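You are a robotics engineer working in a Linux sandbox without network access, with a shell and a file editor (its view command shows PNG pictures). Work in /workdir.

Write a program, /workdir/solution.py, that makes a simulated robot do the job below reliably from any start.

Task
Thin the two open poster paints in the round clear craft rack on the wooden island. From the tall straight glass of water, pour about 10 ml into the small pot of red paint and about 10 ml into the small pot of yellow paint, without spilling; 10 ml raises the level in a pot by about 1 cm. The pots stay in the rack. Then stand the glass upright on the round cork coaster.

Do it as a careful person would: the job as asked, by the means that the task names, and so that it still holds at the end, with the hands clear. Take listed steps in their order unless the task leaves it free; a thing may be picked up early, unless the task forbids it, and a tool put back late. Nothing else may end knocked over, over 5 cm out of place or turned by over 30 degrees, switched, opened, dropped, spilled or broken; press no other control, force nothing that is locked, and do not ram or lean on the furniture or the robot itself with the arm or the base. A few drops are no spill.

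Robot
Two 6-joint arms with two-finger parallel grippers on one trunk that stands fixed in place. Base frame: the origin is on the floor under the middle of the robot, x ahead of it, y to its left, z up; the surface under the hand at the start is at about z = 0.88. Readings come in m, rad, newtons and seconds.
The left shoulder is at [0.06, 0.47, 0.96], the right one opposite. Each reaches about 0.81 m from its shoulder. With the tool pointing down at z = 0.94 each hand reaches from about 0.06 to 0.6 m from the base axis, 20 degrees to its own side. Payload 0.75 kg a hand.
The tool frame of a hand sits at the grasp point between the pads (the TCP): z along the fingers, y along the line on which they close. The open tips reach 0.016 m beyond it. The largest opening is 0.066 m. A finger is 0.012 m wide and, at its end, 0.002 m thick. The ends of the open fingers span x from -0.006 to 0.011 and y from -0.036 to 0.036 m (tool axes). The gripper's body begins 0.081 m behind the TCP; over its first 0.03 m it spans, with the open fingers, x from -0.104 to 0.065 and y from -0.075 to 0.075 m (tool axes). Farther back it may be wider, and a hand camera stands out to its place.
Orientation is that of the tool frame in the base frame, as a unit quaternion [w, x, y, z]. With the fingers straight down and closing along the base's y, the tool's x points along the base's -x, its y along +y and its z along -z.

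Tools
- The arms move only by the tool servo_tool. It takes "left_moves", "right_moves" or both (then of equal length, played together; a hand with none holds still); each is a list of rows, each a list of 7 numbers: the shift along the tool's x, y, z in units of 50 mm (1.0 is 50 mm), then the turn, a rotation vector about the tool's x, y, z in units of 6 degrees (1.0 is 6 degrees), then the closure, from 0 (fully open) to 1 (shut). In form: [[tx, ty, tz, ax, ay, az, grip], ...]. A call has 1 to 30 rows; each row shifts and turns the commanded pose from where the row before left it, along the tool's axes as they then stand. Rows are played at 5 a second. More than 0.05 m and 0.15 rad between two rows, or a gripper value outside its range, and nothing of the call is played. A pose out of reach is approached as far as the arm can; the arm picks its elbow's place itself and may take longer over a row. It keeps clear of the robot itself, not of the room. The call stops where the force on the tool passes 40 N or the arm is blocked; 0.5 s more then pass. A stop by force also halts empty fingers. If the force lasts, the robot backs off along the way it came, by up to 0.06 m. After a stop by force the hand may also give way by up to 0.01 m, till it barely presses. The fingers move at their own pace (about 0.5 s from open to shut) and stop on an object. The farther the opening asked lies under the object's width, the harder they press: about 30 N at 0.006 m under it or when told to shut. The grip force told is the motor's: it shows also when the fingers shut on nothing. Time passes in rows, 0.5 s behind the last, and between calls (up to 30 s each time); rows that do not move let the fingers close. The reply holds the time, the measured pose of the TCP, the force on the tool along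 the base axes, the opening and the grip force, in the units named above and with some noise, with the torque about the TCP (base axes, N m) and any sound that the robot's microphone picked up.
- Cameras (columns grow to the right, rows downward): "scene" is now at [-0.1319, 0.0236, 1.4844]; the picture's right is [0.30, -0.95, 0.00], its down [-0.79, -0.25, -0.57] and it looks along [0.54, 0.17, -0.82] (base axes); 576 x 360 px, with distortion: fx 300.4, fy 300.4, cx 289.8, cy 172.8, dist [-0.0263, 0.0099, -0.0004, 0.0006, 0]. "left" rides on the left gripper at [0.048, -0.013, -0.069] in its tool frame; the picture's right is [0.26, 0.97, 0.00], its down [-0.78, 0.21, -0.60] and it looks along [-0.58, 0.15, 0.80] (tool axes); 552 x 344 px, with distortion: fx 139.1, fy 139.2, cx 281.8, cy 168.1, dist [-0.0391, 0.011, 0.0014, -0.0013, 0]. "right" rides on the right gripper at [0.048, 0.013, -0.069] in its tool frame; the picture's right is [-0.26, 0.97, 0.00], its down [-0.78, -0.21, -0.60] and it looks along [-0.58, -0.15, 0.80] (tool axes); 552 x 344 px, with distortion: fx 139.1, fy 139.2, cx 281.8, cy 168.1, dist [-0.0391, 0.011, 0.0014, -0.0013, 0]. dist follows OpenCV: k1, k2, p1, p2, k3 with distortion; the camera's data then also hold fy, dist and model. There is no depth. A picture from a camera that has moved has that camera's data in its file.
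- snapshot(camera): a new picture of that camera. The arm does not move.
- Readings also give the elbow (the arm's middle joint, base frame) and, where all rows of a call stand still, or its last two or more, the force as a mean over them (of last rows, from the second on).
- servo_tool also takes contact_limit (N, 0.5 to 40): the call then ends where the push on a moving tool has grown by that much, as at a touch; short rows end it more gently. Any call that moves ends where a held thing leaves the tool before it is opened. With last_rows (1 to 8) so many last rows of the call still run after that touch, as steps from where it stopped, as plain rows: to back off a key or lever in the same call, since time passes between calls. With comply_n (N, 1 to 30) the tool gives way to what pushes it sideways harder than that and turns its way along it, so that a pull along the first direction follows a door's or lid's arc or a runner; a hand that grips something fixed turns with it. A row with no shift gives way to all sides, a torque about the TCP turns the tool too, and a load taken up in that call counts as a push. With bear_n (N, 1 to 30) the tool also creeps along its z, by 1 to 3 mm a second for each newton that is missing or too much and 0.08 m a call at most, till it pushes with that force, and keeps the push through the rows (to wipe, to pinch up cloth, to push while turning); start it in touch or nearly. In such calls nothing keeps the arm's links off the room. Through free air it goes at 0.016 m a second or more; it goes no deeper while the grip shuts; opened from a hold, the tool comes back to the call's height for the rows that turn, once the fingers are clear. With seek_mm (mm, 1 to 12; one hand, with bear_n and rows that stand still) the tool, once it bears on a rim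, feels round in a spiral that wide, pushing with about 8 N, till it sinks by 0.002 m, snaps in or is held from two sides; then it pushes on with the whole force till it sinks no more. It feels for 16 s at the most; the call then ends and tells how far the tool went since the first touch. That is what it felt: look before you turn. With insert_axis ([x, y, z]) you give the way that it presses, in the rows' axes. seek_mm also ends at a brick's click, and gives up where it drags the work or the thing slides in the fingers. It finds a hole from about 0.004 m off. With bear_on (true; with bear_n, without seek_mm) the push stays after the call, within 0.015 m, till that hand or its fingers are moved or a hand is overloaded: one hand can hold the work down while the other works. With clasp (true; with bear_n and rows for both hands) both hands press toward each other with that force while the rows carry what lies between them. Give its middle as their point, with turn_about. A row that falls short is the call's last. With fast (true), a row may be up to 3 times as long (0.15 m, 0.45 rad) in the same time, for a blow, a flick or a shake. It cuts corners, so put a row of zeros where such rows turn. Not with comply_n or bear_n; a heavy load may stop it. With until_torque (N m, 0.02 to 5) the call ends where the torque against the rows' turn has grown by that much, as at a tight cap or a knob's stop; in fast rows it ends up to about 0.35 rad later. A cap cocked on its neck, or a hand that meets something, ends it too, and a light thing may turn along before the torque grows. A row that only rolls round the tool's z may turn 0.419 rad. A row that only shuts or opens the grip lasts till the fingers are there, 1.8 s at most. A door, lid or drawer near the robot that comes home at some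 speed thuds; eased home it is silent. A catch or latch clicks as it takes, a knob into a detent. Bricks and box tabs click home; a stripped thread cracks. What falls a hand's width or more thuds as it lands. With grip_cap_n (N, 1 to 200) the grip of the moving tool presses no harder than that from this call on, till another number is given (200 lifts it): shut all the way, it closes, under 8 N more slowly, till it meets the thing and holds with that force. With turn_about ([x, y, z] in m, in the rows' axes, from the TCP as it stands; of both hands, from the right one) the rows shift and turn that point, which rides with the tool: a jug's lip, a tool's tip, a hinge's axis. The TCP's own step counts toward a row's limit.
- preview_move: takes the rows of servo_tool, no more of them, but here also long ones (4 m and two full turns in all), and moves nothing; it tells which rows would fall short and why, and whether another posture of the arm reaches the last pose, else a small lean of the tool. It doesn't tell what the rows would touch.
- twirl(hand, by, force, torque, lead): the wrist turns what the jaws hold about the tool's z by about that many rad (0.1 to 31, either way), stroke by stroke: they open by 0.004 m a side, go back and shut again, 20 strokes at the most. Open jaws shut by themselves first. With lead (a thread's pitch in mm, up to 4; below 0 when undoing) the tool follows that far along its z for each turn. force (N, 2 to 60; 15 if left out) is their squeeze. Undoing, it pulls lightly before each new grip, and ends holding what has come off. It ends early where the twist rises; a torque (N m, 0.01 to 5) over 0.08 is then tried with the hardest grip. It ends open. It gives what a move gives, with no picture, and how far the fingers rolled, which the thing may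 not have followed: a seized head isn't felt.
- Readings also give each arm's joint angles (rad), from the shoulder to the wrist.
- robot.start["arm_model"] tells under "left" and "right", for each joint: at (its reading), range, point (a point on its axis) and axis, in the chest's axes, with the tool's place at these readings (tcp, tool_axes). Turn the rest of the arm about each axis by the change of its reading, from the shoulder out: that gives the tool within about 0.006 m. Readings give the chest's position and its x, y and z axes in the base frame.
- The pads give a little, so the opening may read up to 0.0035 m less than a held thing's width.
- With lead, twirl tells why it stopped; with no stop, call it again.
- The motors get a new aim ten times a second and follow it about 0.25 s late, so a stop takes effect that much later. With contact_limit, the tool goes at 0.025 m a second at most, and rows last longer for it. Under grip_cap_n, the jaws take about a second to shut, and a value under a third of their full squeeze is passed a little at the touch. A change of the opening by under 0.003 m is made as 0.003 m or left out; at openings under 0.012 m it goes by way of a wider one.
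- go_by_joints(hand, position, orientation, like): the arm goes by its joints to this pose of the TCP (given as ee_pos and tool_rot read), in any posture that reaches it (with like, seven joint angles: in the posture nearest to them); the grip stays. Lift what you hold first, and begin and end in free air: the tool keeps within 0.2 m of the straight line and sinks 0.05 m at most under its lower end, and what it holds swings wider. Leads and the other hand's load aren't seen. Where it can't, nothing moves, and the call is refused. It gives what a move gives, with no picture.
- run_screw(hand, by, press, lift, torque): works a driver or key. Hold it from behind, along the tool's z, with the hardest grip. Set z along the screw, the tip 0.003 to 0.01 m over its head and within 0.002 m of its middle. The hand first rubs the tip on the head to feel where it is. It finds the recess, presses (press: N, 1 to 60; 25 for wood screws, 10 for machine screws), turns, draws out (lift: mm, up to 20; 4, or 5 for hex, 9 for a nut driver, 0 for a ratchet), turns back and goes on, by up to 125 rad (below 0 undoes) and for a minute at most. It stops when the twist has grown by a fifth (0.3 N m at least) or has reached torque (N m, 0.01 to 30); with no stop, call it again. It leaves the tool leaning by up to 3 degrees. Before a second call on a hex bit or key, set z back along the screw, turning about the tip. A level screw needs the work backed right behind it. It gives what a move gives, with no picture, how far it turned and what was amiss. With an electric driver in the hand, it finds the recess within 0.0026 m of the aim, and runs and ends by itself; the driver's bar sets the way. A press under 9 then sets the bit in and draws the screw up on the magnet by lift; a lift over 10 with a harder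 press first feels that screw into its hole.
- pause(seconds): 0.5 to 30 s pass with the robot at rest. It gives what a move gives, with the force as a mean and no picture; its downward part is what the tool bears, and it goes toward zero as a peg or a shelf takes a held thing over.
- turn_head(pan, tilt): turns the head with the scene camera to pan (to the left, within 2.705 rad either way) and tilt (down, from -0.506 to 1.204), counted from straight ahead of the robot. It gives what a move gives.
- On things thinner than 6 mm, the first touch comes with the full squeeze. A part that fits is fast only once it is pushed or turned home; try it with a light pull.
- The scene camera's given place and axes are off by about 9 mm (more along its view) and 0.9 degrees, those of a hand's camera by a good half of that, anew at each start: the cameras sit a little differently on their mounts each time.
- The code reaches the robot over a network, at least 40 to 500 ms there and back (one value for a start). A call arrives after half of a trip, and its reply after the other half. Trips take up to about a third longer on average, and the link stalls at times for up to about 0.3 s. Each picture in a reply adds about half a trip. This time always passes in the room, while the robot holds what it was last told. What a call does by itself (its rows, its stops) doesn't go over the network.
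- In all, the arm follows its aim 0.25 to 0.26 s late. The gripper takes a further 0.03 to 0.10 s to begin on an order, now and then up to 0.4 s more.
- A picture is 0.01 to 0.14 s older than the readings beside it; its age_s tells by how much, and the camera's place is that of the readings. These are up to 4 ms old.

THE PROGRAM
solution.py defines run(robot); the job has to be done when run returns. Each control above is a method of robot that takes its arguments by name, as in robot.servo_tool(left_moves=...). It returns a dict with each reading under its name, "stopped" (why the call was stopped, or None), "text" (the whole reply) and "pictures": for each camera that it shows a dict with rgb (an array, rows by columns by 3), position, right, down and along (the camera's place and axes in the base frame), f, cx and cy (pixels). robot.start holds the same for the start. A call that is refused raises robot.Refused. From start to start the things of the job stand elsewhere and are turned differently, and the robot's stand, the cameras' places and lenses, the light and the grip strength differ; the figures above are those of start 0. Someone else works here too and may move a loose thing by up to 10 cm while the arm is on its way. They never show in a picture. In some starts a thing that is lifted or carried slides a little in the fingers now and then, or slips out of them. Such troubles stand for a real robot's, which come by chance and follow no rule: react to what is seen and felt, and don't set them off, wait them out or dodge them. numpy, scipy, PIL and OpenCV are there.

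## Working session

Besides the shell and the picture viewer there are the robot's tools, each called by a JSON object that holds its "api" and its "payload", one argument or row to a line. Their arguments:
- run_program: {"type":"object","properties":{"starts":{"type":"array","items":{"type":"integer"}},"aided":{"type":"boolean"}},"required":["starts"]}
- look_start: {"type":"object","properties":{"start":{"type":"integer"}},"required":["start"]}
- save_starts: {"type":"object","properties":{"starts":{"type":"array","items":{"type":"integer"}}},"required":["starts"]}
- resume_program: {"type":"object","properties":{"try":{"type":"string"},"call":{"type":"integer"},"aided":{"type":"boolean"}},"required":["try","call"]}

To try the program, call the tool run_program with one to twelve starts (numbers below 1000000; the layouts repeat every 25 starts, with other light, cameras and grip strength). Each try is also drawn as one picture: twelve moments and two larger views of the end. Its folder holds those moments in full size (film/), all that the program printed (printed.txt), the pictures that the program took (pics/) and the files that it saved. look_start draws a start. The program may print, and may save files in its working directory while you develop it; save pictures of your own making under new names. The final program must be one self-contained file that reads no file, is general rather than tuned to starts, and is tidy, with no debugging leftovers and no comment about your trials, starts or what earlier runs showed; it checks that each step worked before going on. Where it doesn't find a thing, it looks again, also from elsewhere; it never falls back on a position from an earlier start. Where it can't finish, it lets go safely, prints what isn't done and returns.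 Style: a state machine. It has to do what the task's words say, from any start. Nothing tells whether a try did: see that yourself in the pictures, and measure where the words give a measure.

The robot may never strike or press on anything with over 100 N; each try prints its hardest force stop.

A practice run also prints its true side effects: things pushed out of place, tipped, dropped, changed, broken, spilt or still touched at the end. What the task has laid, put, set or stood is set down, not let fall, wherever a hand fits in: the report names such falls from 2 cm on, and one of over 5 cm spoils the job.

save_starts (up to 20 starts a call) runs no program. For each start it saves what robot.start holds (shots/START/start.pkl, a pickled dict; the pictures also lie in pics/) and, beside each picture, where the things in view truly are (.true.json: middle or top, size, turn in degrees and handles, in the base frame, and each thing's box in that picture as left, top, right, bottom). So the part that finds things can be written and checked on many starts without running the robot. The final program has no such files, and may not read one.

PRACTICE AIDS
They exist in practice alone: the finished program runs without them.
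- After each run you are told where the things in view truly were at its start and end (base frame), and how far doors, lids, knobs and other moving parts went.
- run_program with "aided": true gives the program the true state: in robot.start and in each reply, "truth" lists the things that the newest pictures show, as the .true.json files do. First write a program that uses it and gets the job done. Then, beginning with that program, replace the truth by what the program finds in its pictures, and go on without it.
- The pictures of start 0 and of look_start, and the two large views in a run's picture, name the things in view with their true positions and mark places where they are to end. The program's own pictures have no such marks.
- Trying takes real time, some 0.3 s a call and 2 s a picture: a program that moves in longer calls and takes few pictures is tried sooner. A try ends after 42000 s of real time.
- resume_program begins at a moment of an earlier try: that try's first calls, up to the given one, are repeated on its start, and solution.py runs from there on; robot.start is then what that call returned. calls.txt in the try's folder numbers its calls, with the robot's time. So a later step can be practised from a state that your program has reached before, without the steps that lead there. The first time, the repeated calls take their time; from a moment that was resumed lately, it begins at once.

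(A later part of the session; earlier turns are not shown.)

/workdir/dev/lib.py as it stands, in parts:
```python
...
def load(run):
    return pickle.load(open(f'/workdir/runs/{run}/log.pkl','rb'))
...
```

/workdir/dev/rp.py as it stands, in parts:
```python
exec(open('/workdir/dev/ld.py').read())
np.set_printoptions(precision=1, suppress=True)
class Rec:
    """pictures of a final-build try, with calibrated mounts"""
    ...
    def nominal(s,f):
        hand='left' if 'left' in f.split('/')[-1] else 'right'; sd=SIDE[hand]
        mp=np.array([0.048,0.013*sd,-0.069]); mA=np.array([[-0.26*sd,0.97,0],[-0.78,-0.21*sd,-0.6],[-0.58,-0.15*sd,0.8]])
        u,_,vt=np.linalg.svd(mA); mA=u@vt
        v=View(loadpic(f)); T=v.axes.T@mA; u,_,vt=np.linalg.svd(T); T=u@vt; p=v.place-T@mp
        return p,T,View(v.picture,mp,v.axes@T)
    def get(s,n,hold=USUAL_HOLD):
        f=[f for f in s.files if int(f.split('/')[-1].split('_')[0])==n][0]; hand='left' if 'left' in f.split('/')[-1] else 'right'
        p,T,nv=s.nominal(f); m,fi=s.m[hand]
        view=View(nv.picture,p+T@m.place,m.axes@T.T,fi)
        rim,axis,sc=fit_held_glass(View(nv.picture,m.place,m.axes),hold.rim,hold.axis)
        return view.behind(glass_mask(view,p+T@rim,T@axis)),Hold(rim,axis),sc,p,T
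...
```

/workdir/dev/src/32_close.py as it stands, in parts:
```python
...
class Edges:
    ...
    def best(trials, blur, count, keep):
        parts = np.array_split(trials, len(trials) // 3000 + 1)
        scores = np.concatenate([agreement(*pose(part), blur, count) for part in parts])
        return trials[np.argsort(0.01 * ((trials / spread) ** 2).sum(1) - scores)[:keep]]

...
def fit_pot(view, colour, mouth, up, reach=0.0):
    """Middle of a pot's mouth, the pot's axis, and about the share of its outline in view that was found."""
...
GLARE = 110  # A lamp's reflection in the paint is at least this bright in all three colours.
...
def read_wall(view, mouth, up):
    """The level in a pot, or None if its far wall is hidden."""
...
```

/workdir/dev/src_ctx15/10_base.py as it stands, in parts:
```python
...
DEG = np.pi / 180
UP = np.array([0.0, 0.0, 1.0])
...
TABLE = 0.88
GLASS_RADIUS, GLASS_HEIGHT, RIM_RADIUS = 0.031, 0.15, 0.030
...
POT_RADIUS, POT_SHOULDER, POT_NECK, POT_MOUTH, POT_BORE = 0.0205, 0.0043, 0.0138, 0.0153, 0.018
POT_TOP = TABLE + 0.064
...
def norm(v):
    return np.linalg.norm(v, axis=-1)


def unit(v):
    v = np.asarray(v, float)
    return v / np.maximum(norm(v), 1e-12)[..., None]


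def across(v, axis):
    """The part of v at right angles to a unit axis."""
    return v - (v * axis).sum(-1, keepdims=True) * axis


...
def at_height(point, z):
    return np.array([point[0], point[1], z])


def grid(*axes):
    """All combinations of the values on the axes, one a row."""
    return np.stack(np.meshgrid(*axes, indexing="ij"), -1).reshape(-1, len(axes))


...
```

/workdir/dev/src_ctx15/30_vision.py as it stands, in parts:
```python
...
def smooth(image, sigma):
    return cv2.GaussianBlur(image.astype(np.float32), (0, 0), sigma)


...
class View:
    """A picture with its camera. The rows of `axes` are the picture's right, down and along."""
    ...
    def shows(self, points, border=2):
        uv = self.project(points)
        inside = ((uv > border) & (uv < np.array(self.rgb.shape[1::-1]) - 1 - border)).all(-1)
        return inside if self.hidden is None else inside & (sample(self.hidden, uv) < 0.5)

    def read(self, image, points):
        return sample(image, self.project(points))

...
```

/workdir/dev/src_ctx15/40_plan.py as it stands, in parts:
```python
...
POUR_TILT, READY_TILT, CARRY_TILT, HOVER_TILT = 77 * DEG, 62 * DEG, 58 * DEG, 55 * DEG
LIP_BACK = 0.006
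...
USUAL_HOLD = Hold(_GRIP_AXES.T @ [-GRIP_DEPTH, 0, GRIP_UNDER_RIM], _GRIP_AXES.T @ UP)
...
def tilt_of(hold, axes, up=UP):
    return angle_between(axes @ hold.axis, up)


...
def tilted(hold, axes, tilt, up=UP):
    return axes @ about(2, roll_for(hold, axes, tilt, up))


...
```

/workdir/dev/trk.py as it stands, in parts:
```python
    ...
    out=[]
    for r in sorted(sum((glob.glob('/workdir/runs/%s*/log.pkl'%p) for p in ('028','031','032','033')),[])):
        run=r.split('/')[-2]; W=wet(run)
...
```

View /workdir/dev/s.png

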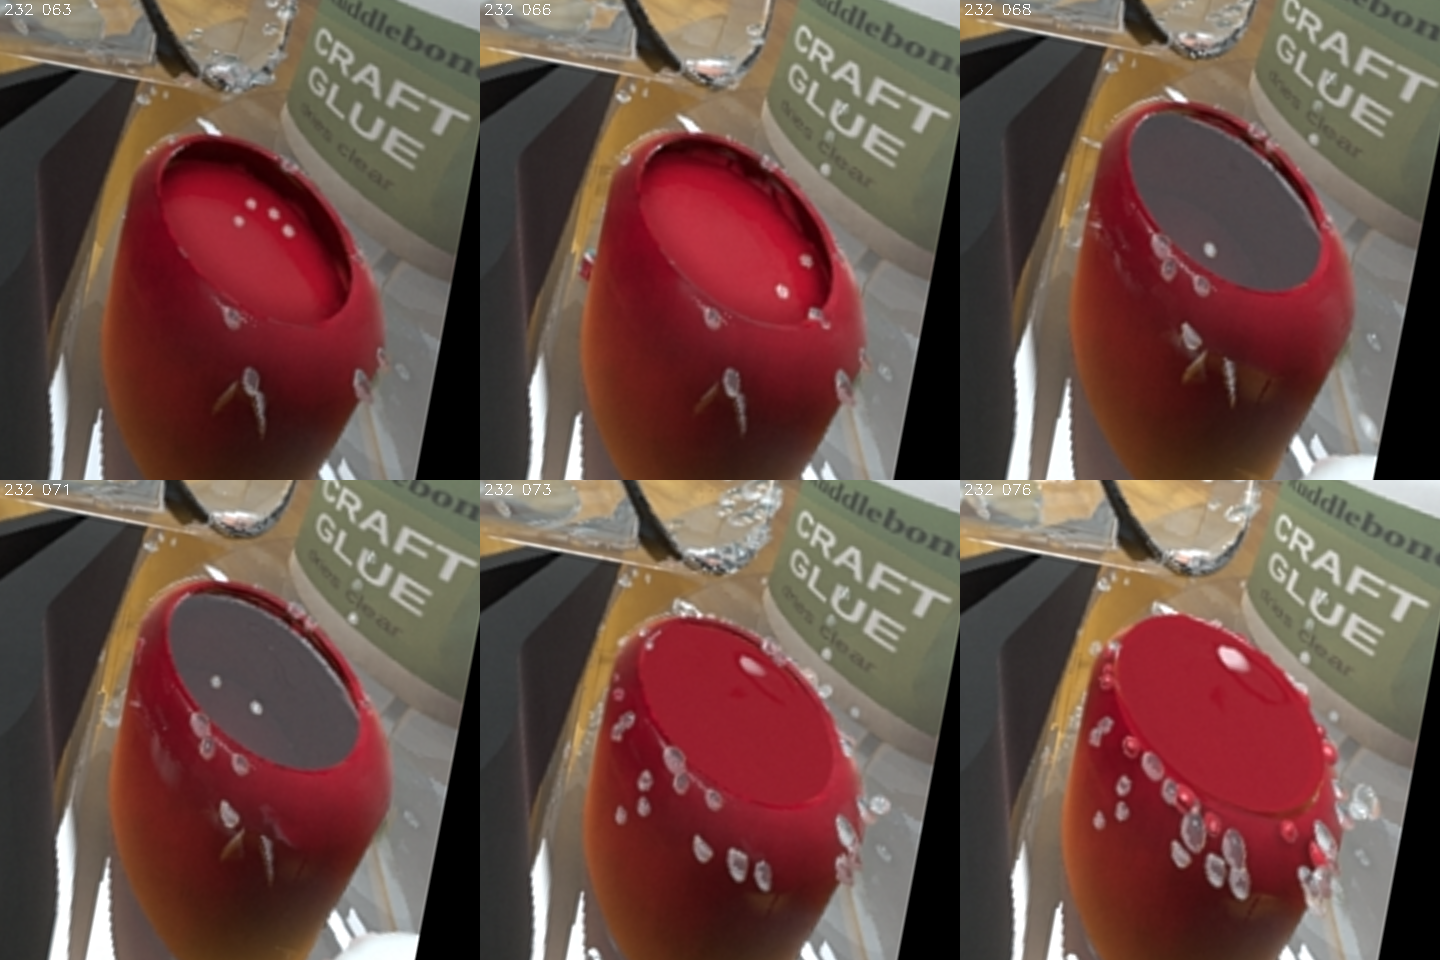

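```bash
cd /workdir/dev; cat gtest.py | head -60; cat gl2.py; cat truthml.py; cat ld.py; ls ../runs | sed 's/_start.*//' | uniq -c | tail -16 | tr '\n' ' '
```

```text
exec(open('/workdir/dev/wframes.py').read().split("if __name__")[0])
import glob,os
def frames(runs):
    out=[]
    for run in runs:
        for f in wet(run):
            f['run']=run; out.append(f)
    return out
def strip(v,m,ax,n=100):
    """unrolled far wall: rows depth 0..16 mm, columns angle"""
    ahead=unit(across(m-v.place,ax)); a=np.linspace(-0.9,0.9,n)[:,None]; d=np.linspace(0,0.018,n)
    X=(m+POT_BORE*(np.cos(a)*ahead-np.sin(a)*np.cross(ax,ahead)))[None]-d[:,None,None]*ax; uv=v.project(X).astype(np.float32)
    im=cv2.remap(v.rgb,uv[...,0],uv[...,1],cv2.INTER_CUBIC)[...,::-1].copy(); im[~v.shows(X)]//=3; return im
def cell(f,d,n=130,label=None):
    im=topview(f['v'],f['m'],f['ax'],n)[0]; s=strip(f['v'],f['m'],f['ax'],n)
    if d is not None: y=int(d/0.018*n); cv2.line(s,(0,y),(14,y),(0,255,0),1); cv2.line(s,(n-14,y),(n,y),(0,255,0),1)
    cv2.putText(im,label or '%d %s'%(f['i'],'%.1f'%(d*1e3) if d is not None else '-'),(2,12),0,.45,(255,255,255),1); return np.vstack([im,s])
if __name__=='__main__':
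    F=[f for f in frames(sys.argv[1].split(',')) if f['colour']==sys.argv[2] and f['kind']=='gauge']; print(len(F))
    F=[F[int(k)] for k in np.linspace(0,len(F)-1,min(len(F),int(sys.argv[3])))]
    tile([cell(f,liquid_depth(f['v'],f['m'],f['ax'])) for f in F],12)
exec(open('/workdir/dev/rp.py').read())
for run,ns,m0 in (('037/212',(87,90,92,95,97,99,102,104,106,109,264,266,268),[0.343,-0.139,0.948]),('035/212',(120,124,126,128,131,133,135,137,140,142,144,146,149),[0.343,-0.139,0.948])):
    r=Rec(run); m=np.array(m0); up=UP; print(run)
    for k,n in enumerate(ns):
        v=r.get(n)[0]; m,ax,s=fit_pot(v,'yellow',m,up,0.008 if k==0 or n>260 else 0)
        if k==0: m,ax,s=fit_pot(v,'yellow',m,up); up=ax
        out=[]
        for GLARE in (999,110,70):
            l=read_wall(v,m,up); out.append('d%4.1f sh%.2f surf%.2f un%.2f'%((l.depth or 0)*1e3,l.shade,l.surface,l.unevenness))
        print(n,'%.2f'%s,' | '.join(out))
FULL={141:87,142:108,143:106,144:116,145:95,146:113,147:108,149:99,152:97,155:106,156:91,181:104}
REST={'030_start141':77,'030_start142':97,'030_start143':97,'030_start144':107,'030_start145':88,'030_start146':104,'030_start147':98,'030_start149':90,'030_start152':91,'030_start156':83,'030_start181':96}
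REST.update({'031_start%d'%k:v for k,v in {141:73,142:94,143:92,144:102,146:99,147:96,149:85,152:86,155:95,156:79,181:90}.items()})
REST.update({'032_start%d'%k:v for k,v in {141:76,142:97,143:98,144:104,145:85,146:104,147:96,149:90,152:86,155:100,156:84,181:96}.items()})
TRUE={r:FULL[int(r[9:])]-v for r,v in REST.items()}

REST.update({'033_start%d'%k:v for k,v in {141:76,142:97,143:97,144:104,145:83,146:105,147:100,149:91,152:84,155:96,156:79,181:97}.items()})
TRUE={r:FULL[int(r[9:])]-v for r,v in REST.items()}
import sys,time,pickle,json,glob; sys.path.insert(0,'/workdir/dev')
for _f in sorted(glob.glob('/workdir/dev/src/[1-5]*.py')): exec(open(_f).read())
from layouts import layout
np.set_printoptions(precision=1,suppress=True,linewidth=200)
def loadpic(f):
    d=json.load(open(f.replace('.png','.json'))); d['rgb']=cv2.imread(f)[...,::-1].copy(); return d
def draw(view,sets,scale=2):
    im=cv2.resize(view.rgb[...,::-1],None,fx=scale,fy=scale,interpolation=cv2.INTER_CUBIC)
    for X,c in sets:
        for u in view.project(np.atleast_2d(X)): cv2.circle(im,tuple(((u+0.5)*scale).astype(int)),1,c,-1)
    return im
def tile(ims,cols,out='/workdir/dev/s.png'):
    ims=list(ims)
    while len(ims)%cols: ims.append(ims[0]*0)
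    cv2.imwrite(out,np.vstack([np.hstack(ims[i:i+cols]) for i in range(0,len(ims),cols)]))
def note(*a): pass
     12 024      10 025      12 026      12 027      12 028      12 029      12 030      12 031      12 032      12 033      12 034      12 035       4 036       2 037       4 038      12 039 
```

```bash
cd /workdir/dev; cat wframes.py | head -50; for r in 034 035 036 037 038; do ls ../runs/${r}_* | grep -c say.txt; done; sed -n 1,60p src/30_vision.py; grep -n "READY_TILT\b\|POUR_TILT\|LIP_BACK\|HOVER_TILT" src/10_base.py src/40_plan.py | head
```

```text
exec(open('/workdir/dev/lib.py').read())
def wet(run):
    """frames with a gauge or pot note: (index, view with masks, colour, mouth, axis, cycle note, rim, glass axis)"""
    out=[]; colour='red'; hd=None; fm={}
    L=load(run)
    for e in L[:4]:
        if e[0]=='note' and e[1][0]=='hold': hd=holdof(e[1])
        if e[0]=='note' and e[1][0]=='colour': colour=e[1][1]
    for i,h,v,q,T,N in views(L):
        for n in N:
            if n[0]=='hold' and n[3]>0.4: hd=holdof(n)
        G=[n for n in N if n[0] in('gauge','pot')]; Cy=[n for n in N if n[0]=='cycle']
        if not G: continue
        if G[0][0]=='pot': colour=G[0][1]
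        g=G[0][1:] if G[0][0]=='gauge' else G[0][2:]; m=np.array(g[0])*1e-3; ax=unit(np.r_[np.array(g[1])*DEG,1])
        p,R=forward(h,q)[:2]
        if h not in fm: fm[h]=finger_mask(View(v.picture,(v.place-p)@R,v.axes@R))
        v.hidden=fm[h]; rim,ga=p+R@hd.rim,R@hd.axis
        out.append(dict(i=i,v=v.behind(glass_mask(v,rim,ga)),colour=colour,m=m,ax=ax,cy=Cy[0] if Cy else None,rim=rim,ga=ga,kind=G[0][0],seen=g[2]))
    return out
def topview(v,m,ax,n=200,half=0.024):
    """the picture as it falls on the plane of the mouth, far side up"""
    ahead=unit(across(m-v.place,ax)); s=np.linspace(-half,half,n)
    X=m-s[:,None,None]*ahead-s[None,:,None]*np.cross(ax,ahead); uv=v.project(X).astype(np.float32)
    return cv2.remap(v.rgb,uv[...,0],uv[...,1],cv2.INTER_CUBIC)[...,::-1].copy(), ahead
if __name__=='__main__':
    run,a,b,cols,n=sys.argv[1],*map(int,sys.argv[2:6]); ims=[]
    for f in wet(run):
        if a<=f['i']<=b:
            im,ahead=topview(f['v'],f['m'],f['ax'],n)
            lip=f['rim']-GLASS_RADIUS*unit(across(f['ax'],f['ga']))-f['m']; P=lambda d:(int(n/2-d@np.cross(f['ax'],ahead)/0.048*n),int(n/2-d@ahead/0.048*n))
            cv2.arrowedLine(im,P(lip),P(lip+0.005*f['ga']),(0,255,0),1)
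            c=f['cy']; cv2.putText(im,'%d'%f['i']+(' %.1f %.1f'%(c[2],c[3]) if c else ''),(3,14),0,.5,(255,255,255),1); ims.append(im)
    tile(ims,cols)
0
0
4
0
4
# ---------------------------------------------------------------- cameras

def sample(image, uv):
    """Values of a picture at fractional pixel places."""
    if image.ndim == 3:
        return np.stack([sample(image[..., c], uv) for c in range(image.shape[2])], -1)
    return map_coordinates(image, [uv[..., 1], uv[..., 0]], order=1, mode="nearest")


def smooth(image, sigma):
    return cv2.GaussianBlur(image.astype(np.float32), (0, 0), sigma)


def peaks(profiles, offsets):
    """Place and height of the highest point of each profile, finer than the samples."""
    i = np.clip(profiles.argmax(1), 1, len(offsets) - 2)
    a, b, c = (profiles[np.arange(len(profiles)), i + k] for k in (-1, 0, 1))
    fraction = np.clip(0.5 * (a - c) / np.minimum(a - 2 * b + c, -1e-9), -1, 1)
    return offsets[i] + (offsets[1] - offsets[0]) * fraction, b


class View:
    """A picture with its camera. The rows of `axes` are the picture's right, down and along."""

    def __init__(self, picture, place=None, axes=None, hidden=None):
        self.picture, self.rgb, self.hidden = picture, picture["rgb"], hidden
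        self.place = np.array(picture["position"], float) if place is None else place
        self.axes = np.array([picture[k] for k in ("right", "down", "along")], float) if axes is None else axes

    def moved(self, shift, rotation):
        return View(self.picture, self.place + shift, self.axes @ turn(rotation).T)

    def behind(self, mask):
        return View(self.picture, self.place, self.axes, np.maximum(self.hidden, mask))

    def project(self, points):
        p = self.picture
        d = (points - self.place) @ self.axes.T
        x, y = (np.clip(d[..., i] / np.maximum(d[..., 2], 1e-3), -2.5, 2.5) for i in (0, 1))
        k1, k2, p1, p2 = p["dist"][:4]
        r2 = x * x + y * y
        k = 1 + k1 * r2 + k2 * r2 * r2
        return np.stack([p["cx"] + p["f"] * (x * k + 2 * p1 * x * y + p2 * (r2 + 2 * x * x)),
                         p["cy"] + p["fy"] * (y * k + p1 * (r2 + 2 * y * y) + 2 * p2 * x * y)], -1)

    def shows(self, points, border=2):
        uv = self.project(points)
        inside = ((uv > border) & (uv < np.array(self.rgb.shape[1::-1]) - 1 - border)).all(-1)
        return inside if self.hidden is None else inside & (sample(self.hidden, uv) < 0.5)

    def read(self, image, points):
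        return sample(image, self.project(points))

    def normals(self, points, tangents):
        """Pixel places of points on a curve, and the curve's normals in the picture."""
        uv = self.project(points)
        t = unit(self.project(points + 1e-4 * tangents) - uv)
        return uv, np.stack([t[..., 1], -t[..., 0]], -1)


src/40_plan.py:4:POUR_TILT, READY_TILT, CARRY_TILT, HOVER_TILT = 77 * DEG, 62 * DEG, 58 * DEG, 55 * DEG
src/40_plan.py:5:LIP_BACK = 0.006
src/40_plan.py:127:    tipped = swing @ about(1, POUR_TILT)
src/40_plan.py:128:    rim = mouth + np.multiply.outer(height, up) - LIP_BACK * swing[..., 0] - GLASS_RADIUS * tipped[..., 0]
src/40_plan.py:176:    poses = ((0, READY_TILT), (0, POUR_TILT), (0, POUR_TILT + 4 * DEG), (0.04, READY_TILT), (HOVER_UP, HOVER_TILT))
src/40_plan.py:179:    shown = past_finger(hand, place, tilted(hold, axes, READY_TILT), mouth)
```

```bash
cd /workdir/dev; cat src/40_plan.py | sed -n 95,215p
```

```text
    def clearance(self, hand, q, hold=None, without=()):
        """Least distance of the arm, and of the glass if it is held, from the obstacles."""
        place, axes, wrist, elbow = forward(hand, q)
        points = hand_points(hand) if hold is None else np.vstack([hand_points(hand, 3), glass_points(hold)])
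        placed = place[..., None, :] + points @ np.swapaxes(axes, -1, -2)
        tool = self.distance(placed, without) - AXES_ERROR * norm(points)
        spine = [wrist + f * (place - wrist) for f in (0.35, 0.18)]
        spine += [wrist + f * (elbow - wrist) for f in (0.0, 0.15, 0.3, 0.5, 0.75)]
        return np.minimum(tool.min(-1), self.distance(np.stack(spine, -2), without).min(-1) - 0.04)


def glass_frame(hold):
    """Axes of the held glass in the tool's frame: z along the glass, x the way the fingers point."""
    ahead = unit(across(UP, hold.axis))
    return np.column_stack([ahead, np.cross(hold.axis, ahead), hold.axis])


def standing_pose(hold, foot, azimuth):
    """Tool pose that has the held glass upright with its foot at a given place."""
    axes = about(2, azimuth) @ glass_frame(hold).T
    return foot + GLASS_HEIGHT * UP - axes @ hold.rim, axes


def stand_off(place, azimuth, distance):
    """A place on the slightly falling line along which the fingers come to the glass."""
    return place + distance * (0.45 * UP - heading(azimuth))


def pouring_pose(hold, mouth, azimuth, spin, height, up=UP):
    """Tool pose that has the glass at the tilt for pouring, its lip over the near half of a pot's mouth."""
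    swing = turn_onto(UP, up) @ about(2, azimuth)
    tipped = swing @ about(1, POUR_TILT)
    rim = mouth + np.multiply.outer(height, up) - LIP_BACK * swing[..., 0] - GLASS_RADIUS * tipped[..., 0]
    axes = tipped @ about(2, spin) @ glass_frame(hold).T
    return rim - axes @ hold.rim, axes


def tilt_of(hold, axes, up=UP):
    return angle_between(axes @ hold.axis, up)


def twist_of(hold, axes):
    """The share of the glass's weight that tries to swing it about the line between the pads."""
    return np.abs((np.cross(axes @ hold.axis, UP) * axes[..., 1]).sum(-1))


def roll_for(hold, axes, tilt, up=UP):
    """The least roll about the tool's z that gives the glass a tilt."""
    a, u = hold.axis, up @ axes
    rolled = np.arctan2(u[..., 0] * a[1] - u[..., 1] * a[0], u[..., 0] * a[0] + u[..., 1] * a[1])
    cosine = (np.cos(tilt) - a[2] * u[..., 2]) / (norm(a[:2]) * norm(u[..., :2]))
    return np.sign(rolled) * np.arccos(np.clip(cosine, -1, 1)) - rolled


def tilted(hold, axes, tilt, up=UP):
    return axes @ about(2, roll_for(hold, axes, tilt, up))


def raised(hand, hold, place, axes, height):
    """A place on the way up from a pouring pose: straight up, then also back, which keeps the pot in the picture."""
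    if height <= 0.02:
        return place + height * UP
    back = 0.5 * unit(across(axes[..., 2], UP)) + 0.3 * unit(across(axes @ hold.axis, UP))
    return drawn_in(hand, place + height * UP - (height - 0.02) * back, axes)


def past_finger(hand, place, axes, point):
    """How far a point lies on the open side of the lower finger's edge, as the hand's camera sees it."""
    eye, local = camera_place(hand), np.einsum("...i,...ij->...j", point - place, axes)
    local[..., 1], side = np.abs(local[..., 1]), np.sign(local[..., 1:2])
    eye = eye * np.concatenate([np.ones_like(side), side, np.ones_like(side)], -1)
    return ((local - eye) * unit(np.cross([0.024, 0.055, -0.045] - eye, [0.009, 0.033, 0.016] - eye))).sum(-1)


def plan_pours(world, hand, hold, colour):
    """The ways in which a hand can pour into a pot with its off-centre camera on the low side, the best first."""
    spins, heights = SIDE[hand] * np.arange(70, 91, 5) * DEG, np.arange(0.012, 0.031, 0.003)
    azimuth, spin, height, flip = grid(np.arange(-120, 121, 4) * DEG, spins, heights, (1, -1)).T
    mouth = world.pots[colour]
    place, axes = pouring_pose(hold, mouth, azimuth, spin, height)
    poses = ((0, READY_TILT), (0, POUR_TILT), (0, POUR_TILT + 4 * DEG), (0.04, READY_TILT), (HOVER_UP, HOVER_TILT))
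    q, spare = inverse(hand, np.stack([raised(hand, hold, place, axes, rise) for rise, _ in poses]),
                       np.stack([tilted(hold, axes, tilt) for _, tilt in poses]), flip)
    shown = past_finger(hand, place, tilted(hold, axes, READY_TILT), mouth)
    usable = np.flatnonzero(handy(q, spare).all(0) & (np.abs(q - q[0]) < 1).all((0, 2)) & (shown > 0.008))
    q, spare, place, axes, shown = q[:, usable], spare[0, usable], place[usable], axes[usable], shown[usable]
    room = world.clearance(hand, q, hold, without=(colour, "glass"))
    room = np.minimum(room[:4].min(0), room[4] - 0.02)
    score = (np.minimum(room, 0.003) - 0.4 * (height[usable] - 0.012) + 0.007 - 0.008 * twist_of(hold, axes)
             - 0.3 * np.maximum(0.018 - shown, 0) - 0.1 * np.maximum(0.06 - spare, 0)
             - 0.1 * np.maximum(outreach(q[0])[1] - 0.63, 0) - 0.005 * np.maximum(0.6 - np.abs(q[0, :, 4]), 0))
    ways = [Pour(azimuth[i], spin[i], height[i], flip[i], hover, s)
            for i, hover, s, r in zip(usable, q[4], score, room) if r > 0]
    return sorted(ways, key=lambda way: -way.score)


def plan_stances(world, hand, hold, foot):
    """The ways in which a hand can take the glass from a spot or set it down there, the best first."""
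    azimuth, flip = grid(np.arange(-120, 121, 5) * DEG, (1, -1)).T
    place, axes = standing_pose(hold, foot, azimuth)
    places = np.stack([place, stand_off(place, azimuth, STAND_OFF), place + LIFT * UP])
    q, spare = inverse(hand, places, np.stack([axes] * 3), flip)
    usable = np.flatnonzero(handy(q, spare).all(0) & (np.abs(q - q[0]) < 1).all((0, 2)))
    room = world.clearance(hand, q[:, usable], without=("glass",)).min(0) + 0.005
    score = (np.minimum(room, 0.024) + 0.3 * np.clip(room - 0.024, 0, 0.02)
             - 0.02 * np.maximum(0.6 - np.abs(q[0, usable, 4]), 0) - 0.1 * np.maximum(0.06 - spare[0, usable], 0))
    ways = [Stance(azimuth[i], flip[i], q[1, i], q[2, i], s) for i, s, r in zip(usable, score, room) if r > 0.006]
    return sorted(ways, key=lambda way: -way.score)


def effort(a, b):
    """How long the way between two postures is. Bending the wrist over to its other side counts extra."""
    return norm((a - b) * [1.5, 1.5, 1.0, 0.6, 0.8, 0.5]) + 1.0 * (a[..., 4] * b[..., 4] < 0)


def same_winding(a, b):
    """Whether the wrist gets from one posture to the other without turning the glass over."""
    return abs(a[3] + a[5] - b[3] - b[5]) < np.pi
```

```bash
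cd /workdir/dev; cp -r src src_ctx16; cp pour_wet.txt src_ctx16/; cat > gset.py <<'E'
# gauge frames of final-build tries, from the pictures alone
exec(open('/workdir/dev/rp.py').read())
import os
def one(run):
    f='/workdir/dev/gs/%s.pkl'%run.replace('/','_')
    if os.path.exists(f): return run,'have'
    r=Rec(run); hold=USUAL_HOLD; out=[]; m=None; prev=None
    for fn in r.files:
        n=int(fn.split('/')[-1].split('_')[0])
        if n==0: continue
        p,T,nv=r.nominal(fn)
        if not 45*DEG<tilt_of(USUAL_HOLD,T)<85*DEG or p[2]>TABLE+0.15: m=None; hold=USUAL_HOLD; continue
        v,hd,sc,p,T=r.get(n,hold)
        if sc<0.3: continue
        hold=hd; axes=tilted(hold,T,POUR_TILT); axis=axes@hold.axis
        lip=p+axes@hold.rim-GLASS_RADIUS*unit(across(UP,axis))
        if m is None or s<0.25:
            g=at_height(lip+LIP_BACK*unit(across(axis,UP)),POT_TOP); best=None
            for c in('red','yellow'):
                mm,ax,s=fit_pot(v,c,g,UP,0.025)
                if best is None or s>best[2]: best=(mm,ax,s,c)
            m,up,s,c=best; k=0
        m,ax,s=fit_pot(v,c,m,up,0.008 if k<3 else 0); k+=1
        if k<5: up=unit(up+0.5*(ax-up)); m,ax,s=fit_pot(v,c,m,up)
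        v.hidden=v.hidden.astype(np.uint8)
        out.append(dict(n=n,c=c,v=(v.picture,v.place,v.axes,v.hidden),m=m,up=up,s=s,tilt=tilt_of(hold,T,up)/DEG,over=(lip-m)@up,hand=fn.split('_')[-1][:-4]))
    pickle.dump(out,open(f,'wb')); return run,len(out)
if __name__=='__main__':
    os.makedirs('gs',exist_ok=True)
    from multiprocessing import Pool
    runs=[d.split('/')[-1].replace('_start','/') for p in sys.argv[1:] for d in sorted(glob.glob('/workdir/runs/%s*'%p))]
    for r in Pool(2).imap(one,runs): print(r,flush=True)
E
time OMP_NUM_THREADS=1 python gset.py 039_start227 039_start232
cat > gs.py <<'E'
exec(open('/workdir/dev/ld.py').read())
def gs(run):
    F=pickle.load(open('/workdir/dev/gs/%s.pkl'%run.replace('/','_'),'rb'))
    for f in F: p,pl,ax,h=f['v']; f['v']=View(p,pl,ax,h.astype(np.float32))
    return F
def neck(v,m,up):
    s=m-v.place; a=unit(across(s,up)); return (POT_BORE-POT_MOUTH)*-(s@up)/(s@a+POT_MOUTH)
def glare_share(v,m,up):
    a=unit(across(m-v.place,up)); sp=grid(np.arange(-0.012,0.0125,0.001),np.arange(-0.012,0.0125,0.001)); sp=m+sp[norm(sp)<0.0125]@[a,np.cross(up,a)]; sp=sp[v.shows(sp)]
    return (v.read(smooth(v.rgb.min(2),0.9),sp)>=GLARE).mean() if len(sp) else -1
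def ls(l): return 'none' if l is None else 'd%4.1f sh%5.2f surf%.2f un%.2f'%((l.depth or 0)*1e3,l.shade,l.surface,l.unevenness)
if sys.argv[0].endswith('gs.py'):
    for run in sys.argv[1:]:
        print(run)
        for f in gs(run): print(f['n'],f['c'],f['hand'],'tilt %.1f over %.0f seen %.2f neck %.1f glare %.2f'%(f['tilt'],f['over']*1e3,f['s'],neck(f['v'],f['m'],f['up'])*1e3,glare_share(f['v'],f['m'],f['up'])),ls(read_wall(f['v'],f['m'],f['up'])))
E
python gs.py 039/227 039/232
```

```text
('039/227', 33)
('039/232', 30)
039/227
41 red left tilt 59.5 over 42 seen 0.70 neck 3.7 glare 0.00 d10.1 sh 0.69 surf5.79 un0.29
43 red left tilt 60.8 over 27 seen 0.69 neck 3.2 glare 0.00 d10.4 sh 0.71 surf5.75 un0.35
46 red left tilt 60.2 over 20 seen 0.68 neck 2.9 glare 0.00 d10.5 sh 0.65 surf5.65 un0.38
49 red left tilt 65.1 over 19 seen 0.67 neck 2.7 glare 0.00 d10.7 sh 0.64 surf5.71 un0.52
52 red left tilt 65.3 over 20 seen 0.66 neck 2.7 glare 0.00 d10.5 sh 0.65 surf5.72 un0.46
54 red left tilt 65.5 over 20 seen 0.66 neck 2.7 glare 0.00 d10.5 sh 0.65 surf5.71 un0.51
57 red left tilt 65.4 over 20 seen 0.65 neck 2.7 glare 0.00 d10.6 sh 0.65 surf5.69 un0.56
59 red left tilt 65.6 over 20 seen 0.55 neck 2.7 glare 0.00 d 9.3 sh 0.72 surf5.83 un0.55
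62 red left tilt 65.7 over 20 seen 0.56 neck 2.7 glare 0.00 d 5.1 sh 0.45 surf5.85 un0.29
64 red left tilt 65.5 over 20 seen 0.40 neck 2.7 glare 0.00 d 3.5 sh 0.01 surf5.65 un0.01
67 red left tilt 65.9 over 21 seen 0.37 neck 2.7 glare 0.00 d 2.8 sh 0.00 surf5.63 un0.01
69 red left tilt 65.5 over 23 seen 0.35 neck 2.8 glare 0.00 d 0.0 sh 0.00 surf5.66 un0.01
149 yellow right tilt 62.6 over 54 seen 0.46 neck 4.9 glare 0.41 none
151 yellow right tilt 63.2 over 37 seen 0.49 neck 4.4 glare 0.49 d 9.6 sh 0.34 surf5.95 un0.25
154 yellow right tilt 63.9 over 29 seen 0.46 neck 4.1 glare 0.48 d 9.5 sh 0.37 surf5.91 un0.18
157 yellow right tilt 66.5 over 30 seen 0.51 neck 3.9 glare 0.50 d 9.4 sh 0.44 surf5.86 un0.33
160 yellow right tilt 66.7 over 30 seen 0.51 neck 4.0 glare 0.52 d 9.3 sh 0.41 surf5.91 un0.26
162 yellow right tilt 68.3 over 31 seen 0.49 neck 3.9 glare 0.52 d 9.4 sh 0.41 surf5.90 un0.34
164 yellow right tilt 67.2 over 29 seen 0.49 neck 3.9 glare 0.53 d 9.5 sh 0.43 surf6.00 un0.35
166 yellow right tilt 67.3 over 31 seen 0.46 neck 3.9 glare 0.76 d11.4 sh 1.16 surf6.65 un0.46
168 yellow right tilt 67.3 over 29 seen 0.53 neck 3.7 glare 0.53 d 8.1 sh 0.42 surf5.99 un0.39
171 yellow right tilt 67.5 over 27 seen 0.39 neck 3.3 glare 0.43 d 9.2 sh 0.43 surf5.91 un0.35
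176 yellow right tilt 68.1 over 30 seen 0.44 neck 3.9 glare 0.52 d 9.1 sh 0.38 surf5.91 un0.34
178 yellow right tilt 67.3 over 28 seen 0.46 neck 3.8 glare 0.62 d 8.9 sh 1.18 surf6.63 un0.75
181 yellow right tilt 66.8 over 27 seen 0.42 neck 3.9 glare 0.77 d 6.2 sh 0.98 surf6.64 un0.20
183 yellow right tilt 67.1 over 24 seen 0.16 neck 3.7 glare 0.74 d 0.0 sh 0.34 surf6.65 un0.11
185 yellow right tilt 66.8 over 39 seen 0.26 neck 4.5 glare 0.82 d 0.0 sh 0.36 surf6.62 un0.07
265 yellow left tilt 61.8 over 59 seen 0.25 neck 4.3 glare 0.00 d 0.0 sh 0.03 surf6.11 un0.07
267 yellow left tilt 61.8 over 36 seen 0.17 neck 4.7 glare 0.00 d 0.0 sh 0.02 surf6.13 un0.13
277 yellow left tilt 60.2 over 49 seen 0.19 neck 4.9 glare 0.00 d 0.0 sh 0.03 surf6.18 un0.04
279 yellow left tilt 58.5 over 28 seen 0.31 neck 3.5 glare 0.00 d 0.0 sh 0.04 surf6.20 un0.05
281 yellow left tilt 59.1 over 16 seen 0.33 neck 3.1 glare 0.00 d 0.0 sh 0.02 surf6.17 un0.04
284 yellow left tilt 63.8 over 16 seen 0.37 neck 2.8 glare 0.00 d 0.0 sh 0.01 surf6.23 un0.04
039/232
41 red right tilt 56.8 over 72 seen 0.73 neck 3.2 glare 0.00 d 9.6 sh 0.57 surf5.61 un0.43
43 red right tilt 58.4 over 40 seen 0.62 neck 2.9 glare 0.00 d10.1 sh 0.66 surf5.62 un0.39
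45 red right tilt 60.3 over 28 seen 0.61 neck 2.8 glare 0.00 d10.3 sh 0.73 surf5.57 un0.55
48 red right tilt 60.9 over 20 seen 0.65 neck 2.5 glare 0.00 d10.7 sh 0.69 surf5.48 un0.73
51 red right tilt 64.5 over 20 seen 0.69 neck 2.3 glare 0.00 d10.7 sh 0.71 surf5.47 un0.83
53 red right tilt 65.0 over 21 seen 0.62 neck 2.2 glare 0.00 d10.8 sh 0.70 surf5.43 un0.82
56 red right tilt 65.7 over 21 seen 0.66 neck 2.2 glare 0.00 d10.8 sh 0.70 surf5.54 un0.84
58 red right tilt 65.5 over 21 seen 0.64 neck 2.2 glare 0.00 d10.9 sh 0.69 surf5.44 un0.81
61 red right tilt 64.8 over 21 seen 0.65 neck 2.3 glare 0.00 d10.9 sh 0.70 surf5.46 un0.82
63 red right tilt 65.2 over 21 seen 0.63 neck 2.3 glare 0.00 d 8.2 sh 0.73 surf5.62 un0.69
66 red right tilt 65.5 over 22 seen 0.57 neck 2.3 glare 0.01 d 4.9 sh 0.56 surf5.74 un0.46
68 red right tilt 65.8 over 22 seen 0.63 neck 2.3 glare 0.00 d 3.6 sh 0.07 surf5.57 un0.01
71 red right tilt 65.5 over 22 seen 0.66 neck 2.3 glare 0.01 d 3.5 sh 0.08 surf5.60 un0.02
73 red right tilt 65.0 over 22 seen 0.38 neck 2.3 glare 0.01 d 2.6 sh 0.02 surf5.57 un0.02
76 red right tilt 65.2 over 23 seen 0.29 neck 2.4 glare 0.00 d 0.0 sh 0.01 surf5.63 un0.02
89 yellow right tilt 58.5 over 43 seen 0.73 neck 3.7 glare 0.24 d13.1 sh 0.84 surf6.13 un0.57
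91 yellow right tilt 59.3 over 27 seen 0.67 neck 2.9 glare 0.00 d12.2 sh 0.90 surf6.11 un0.82
93 yellow right tilt 61.5 over 17 seen 0.68 neck 2.5 glare 0.00 d12.2 sh 0.86 surf6.09 un0.87
95 yellow right tilt 62.2 over 18 seen 0.67 neck 2.4 glare 0.00 d12.1 sh 0.81 surf6.02 un0.85
99 yellow right tilt 65.6 over 19 seen 0.70 neck 2.3 glare 0.00 d12.1 sh 0.79 surf5.85 un0.87
101 yellow right tilt 66.0 over 20 seen 0.67 neck 2.2 glare 0.00 d12.1 sh 0.79 surf5.88 un0.87
103 yellow right tilt 65.5 over 20 seen 0.68 neck 2.3 glare 0.00 d12.0 sh 0.77 surf5.87 un0.86
105 yellow right tilt 65.7 over 19 seen 0.72 neck 2.2 glare 0.00 d12.1 sh 0.82 surf5.91 un0.87
108 yellow right tilt 65.8 over 20 seen 0.67 neck 2.3 glare 0.00 d12.2 sh 0.77 surf5.89 un0.86
110 yellow right tilt 65.8 over 20 seen 0.68 neck 2.2 glare 0.00 d10.5 sh 0.39 surf5.59 un0.37
113 yellow right tilt 65.3 over 20 seen 0.68 neck 2.3 glare 0.00 d10.3 sh 0.76 surf5.98 un0.77
115 yellow right tilt 66.0 over 20 seen 0.67 neck 2.3 glare 0.00 d 8.0 sh 0.71 surf6.06 un0.69
117 yellow right tilt 66.1 over 19 seen 0.59 neck 2.3 glare 0.01 d 6.5 sh 0.17 surf5.62 un0.02
120 yellow right tilt 65.5 over 20 seen 0.63 neck 2.3 glare 0.01 d 4.7 sh 0.05 surf5.58 un0.02
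122 yellow right tilt 66.1 over 20 seen 0.65 neck 2.3 glare 0.01 d 5.1 sh 0.08 surf5.63 un0.02
real	0m12.127s
user	0m19.909s
sys	0m0.369s
```

```bash
cd /workdir/dev; time OMP_NUM_THREADS=1 timeout 570 python gset.py 039 035 037 034 036 038 033 032 2>&1 | tail -3; ls gs | wc -l; du -sh gs; cat pe.py | head -40
```

```text
('032/155', 10)
('032/156', 12)
('032/181', 11)
70
1.1G	gs
_CFG = {141: ([-0.123, -0.0313, 1.4989, 2.373], 'yellow', False, 0.0), 142: ([-0.1236, 0.0033, 1.49, 2.344], 'yellow', False, 0.0), 146: ([-0.1155, -0.004, 1.5021, 2.392], 'yellow', False, 0.0), 147: ([-0.1387, 0.0113, 1.4751, 2.35], 'yellow', False, 0.0), 149: ([-0.1158, 0.0162, 1.5038, 3.1430000000000002], 'yellow', False, 0.0), 152: ([-0.1181, -0.0071, 1.4981, 2.605], 'yellow', False, 0.0), 143: ([-0.1092, -0.0054, 1.515, 2.4459999999999997], 'red', False, 0.0), 144: ([-0.1114, -0.0231, 1.5162, 2.946], 'red', False, 0.0), 145: ([-0.1122, -0.0003, 1.5081, 2.727], 'red', False, 0.0), 155: ([-0.1136, -0.0146, 1.5075, 2.8689999999999998], 'red', False, 0.0), 156: ([-0.1219, 0.0003, 1.4921, 2.314], 'red', False, 0.0), 181: ([-0.1226, -0.0013, 1.4913, 2.596], 'red', False, 0.0)}

def _init3(self, robot):
    global DOSE
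    _init(self, robot); p = robot.start["pictures"]["scene"]; key = np.r_[p["position"], p["f"] / 100]
    s = min(_CFG, key=lambda s: norm(key - _CFG[s][0])); _, colour, self._over, dose = _CFG[s]
    self.to_thin = [colour]; DOSE = dose or DOSE; print("experiment", s, colour, self._over, DOSE)
Job.__init__ = _init3
_rise = Job.rise
def _rise2(self):
    dose = self.to_thin and self.doses.get(self.to_thin[0])
    if self._over and dose and dose.over():
        self._over = False
        for more in (0.6, 1.0, 1.4):
            peak = dose.peak + more * DEG
            tilts = np.r_[np.arange(peak, REST_TILT, -2.1 * DEG)[::-1], np.arange(peak, REST_TILT, -6 * DEG), REST_TILT]
            self.arm.roll(roll_for(self.hold, self.arm.aimed_axes(), tilts, self.pot_up))
            self.arm.look(); note("extra", more)
    _rise(self)
Job.rise = _rise2
_aside = Job.hold_aside
def _dump2(self):
    def aside():
        _aside(self)
        if self.arm.hand == "left":
            self.arm.travel([np.r_[-1.65, self.arm.q[1:]]], 0.7)
    self.hold_aside = aside
    _dump(self)
Job.dump = _dump2
real	3m41.806s
user	7m9.514s
sys	0m7.628s
```

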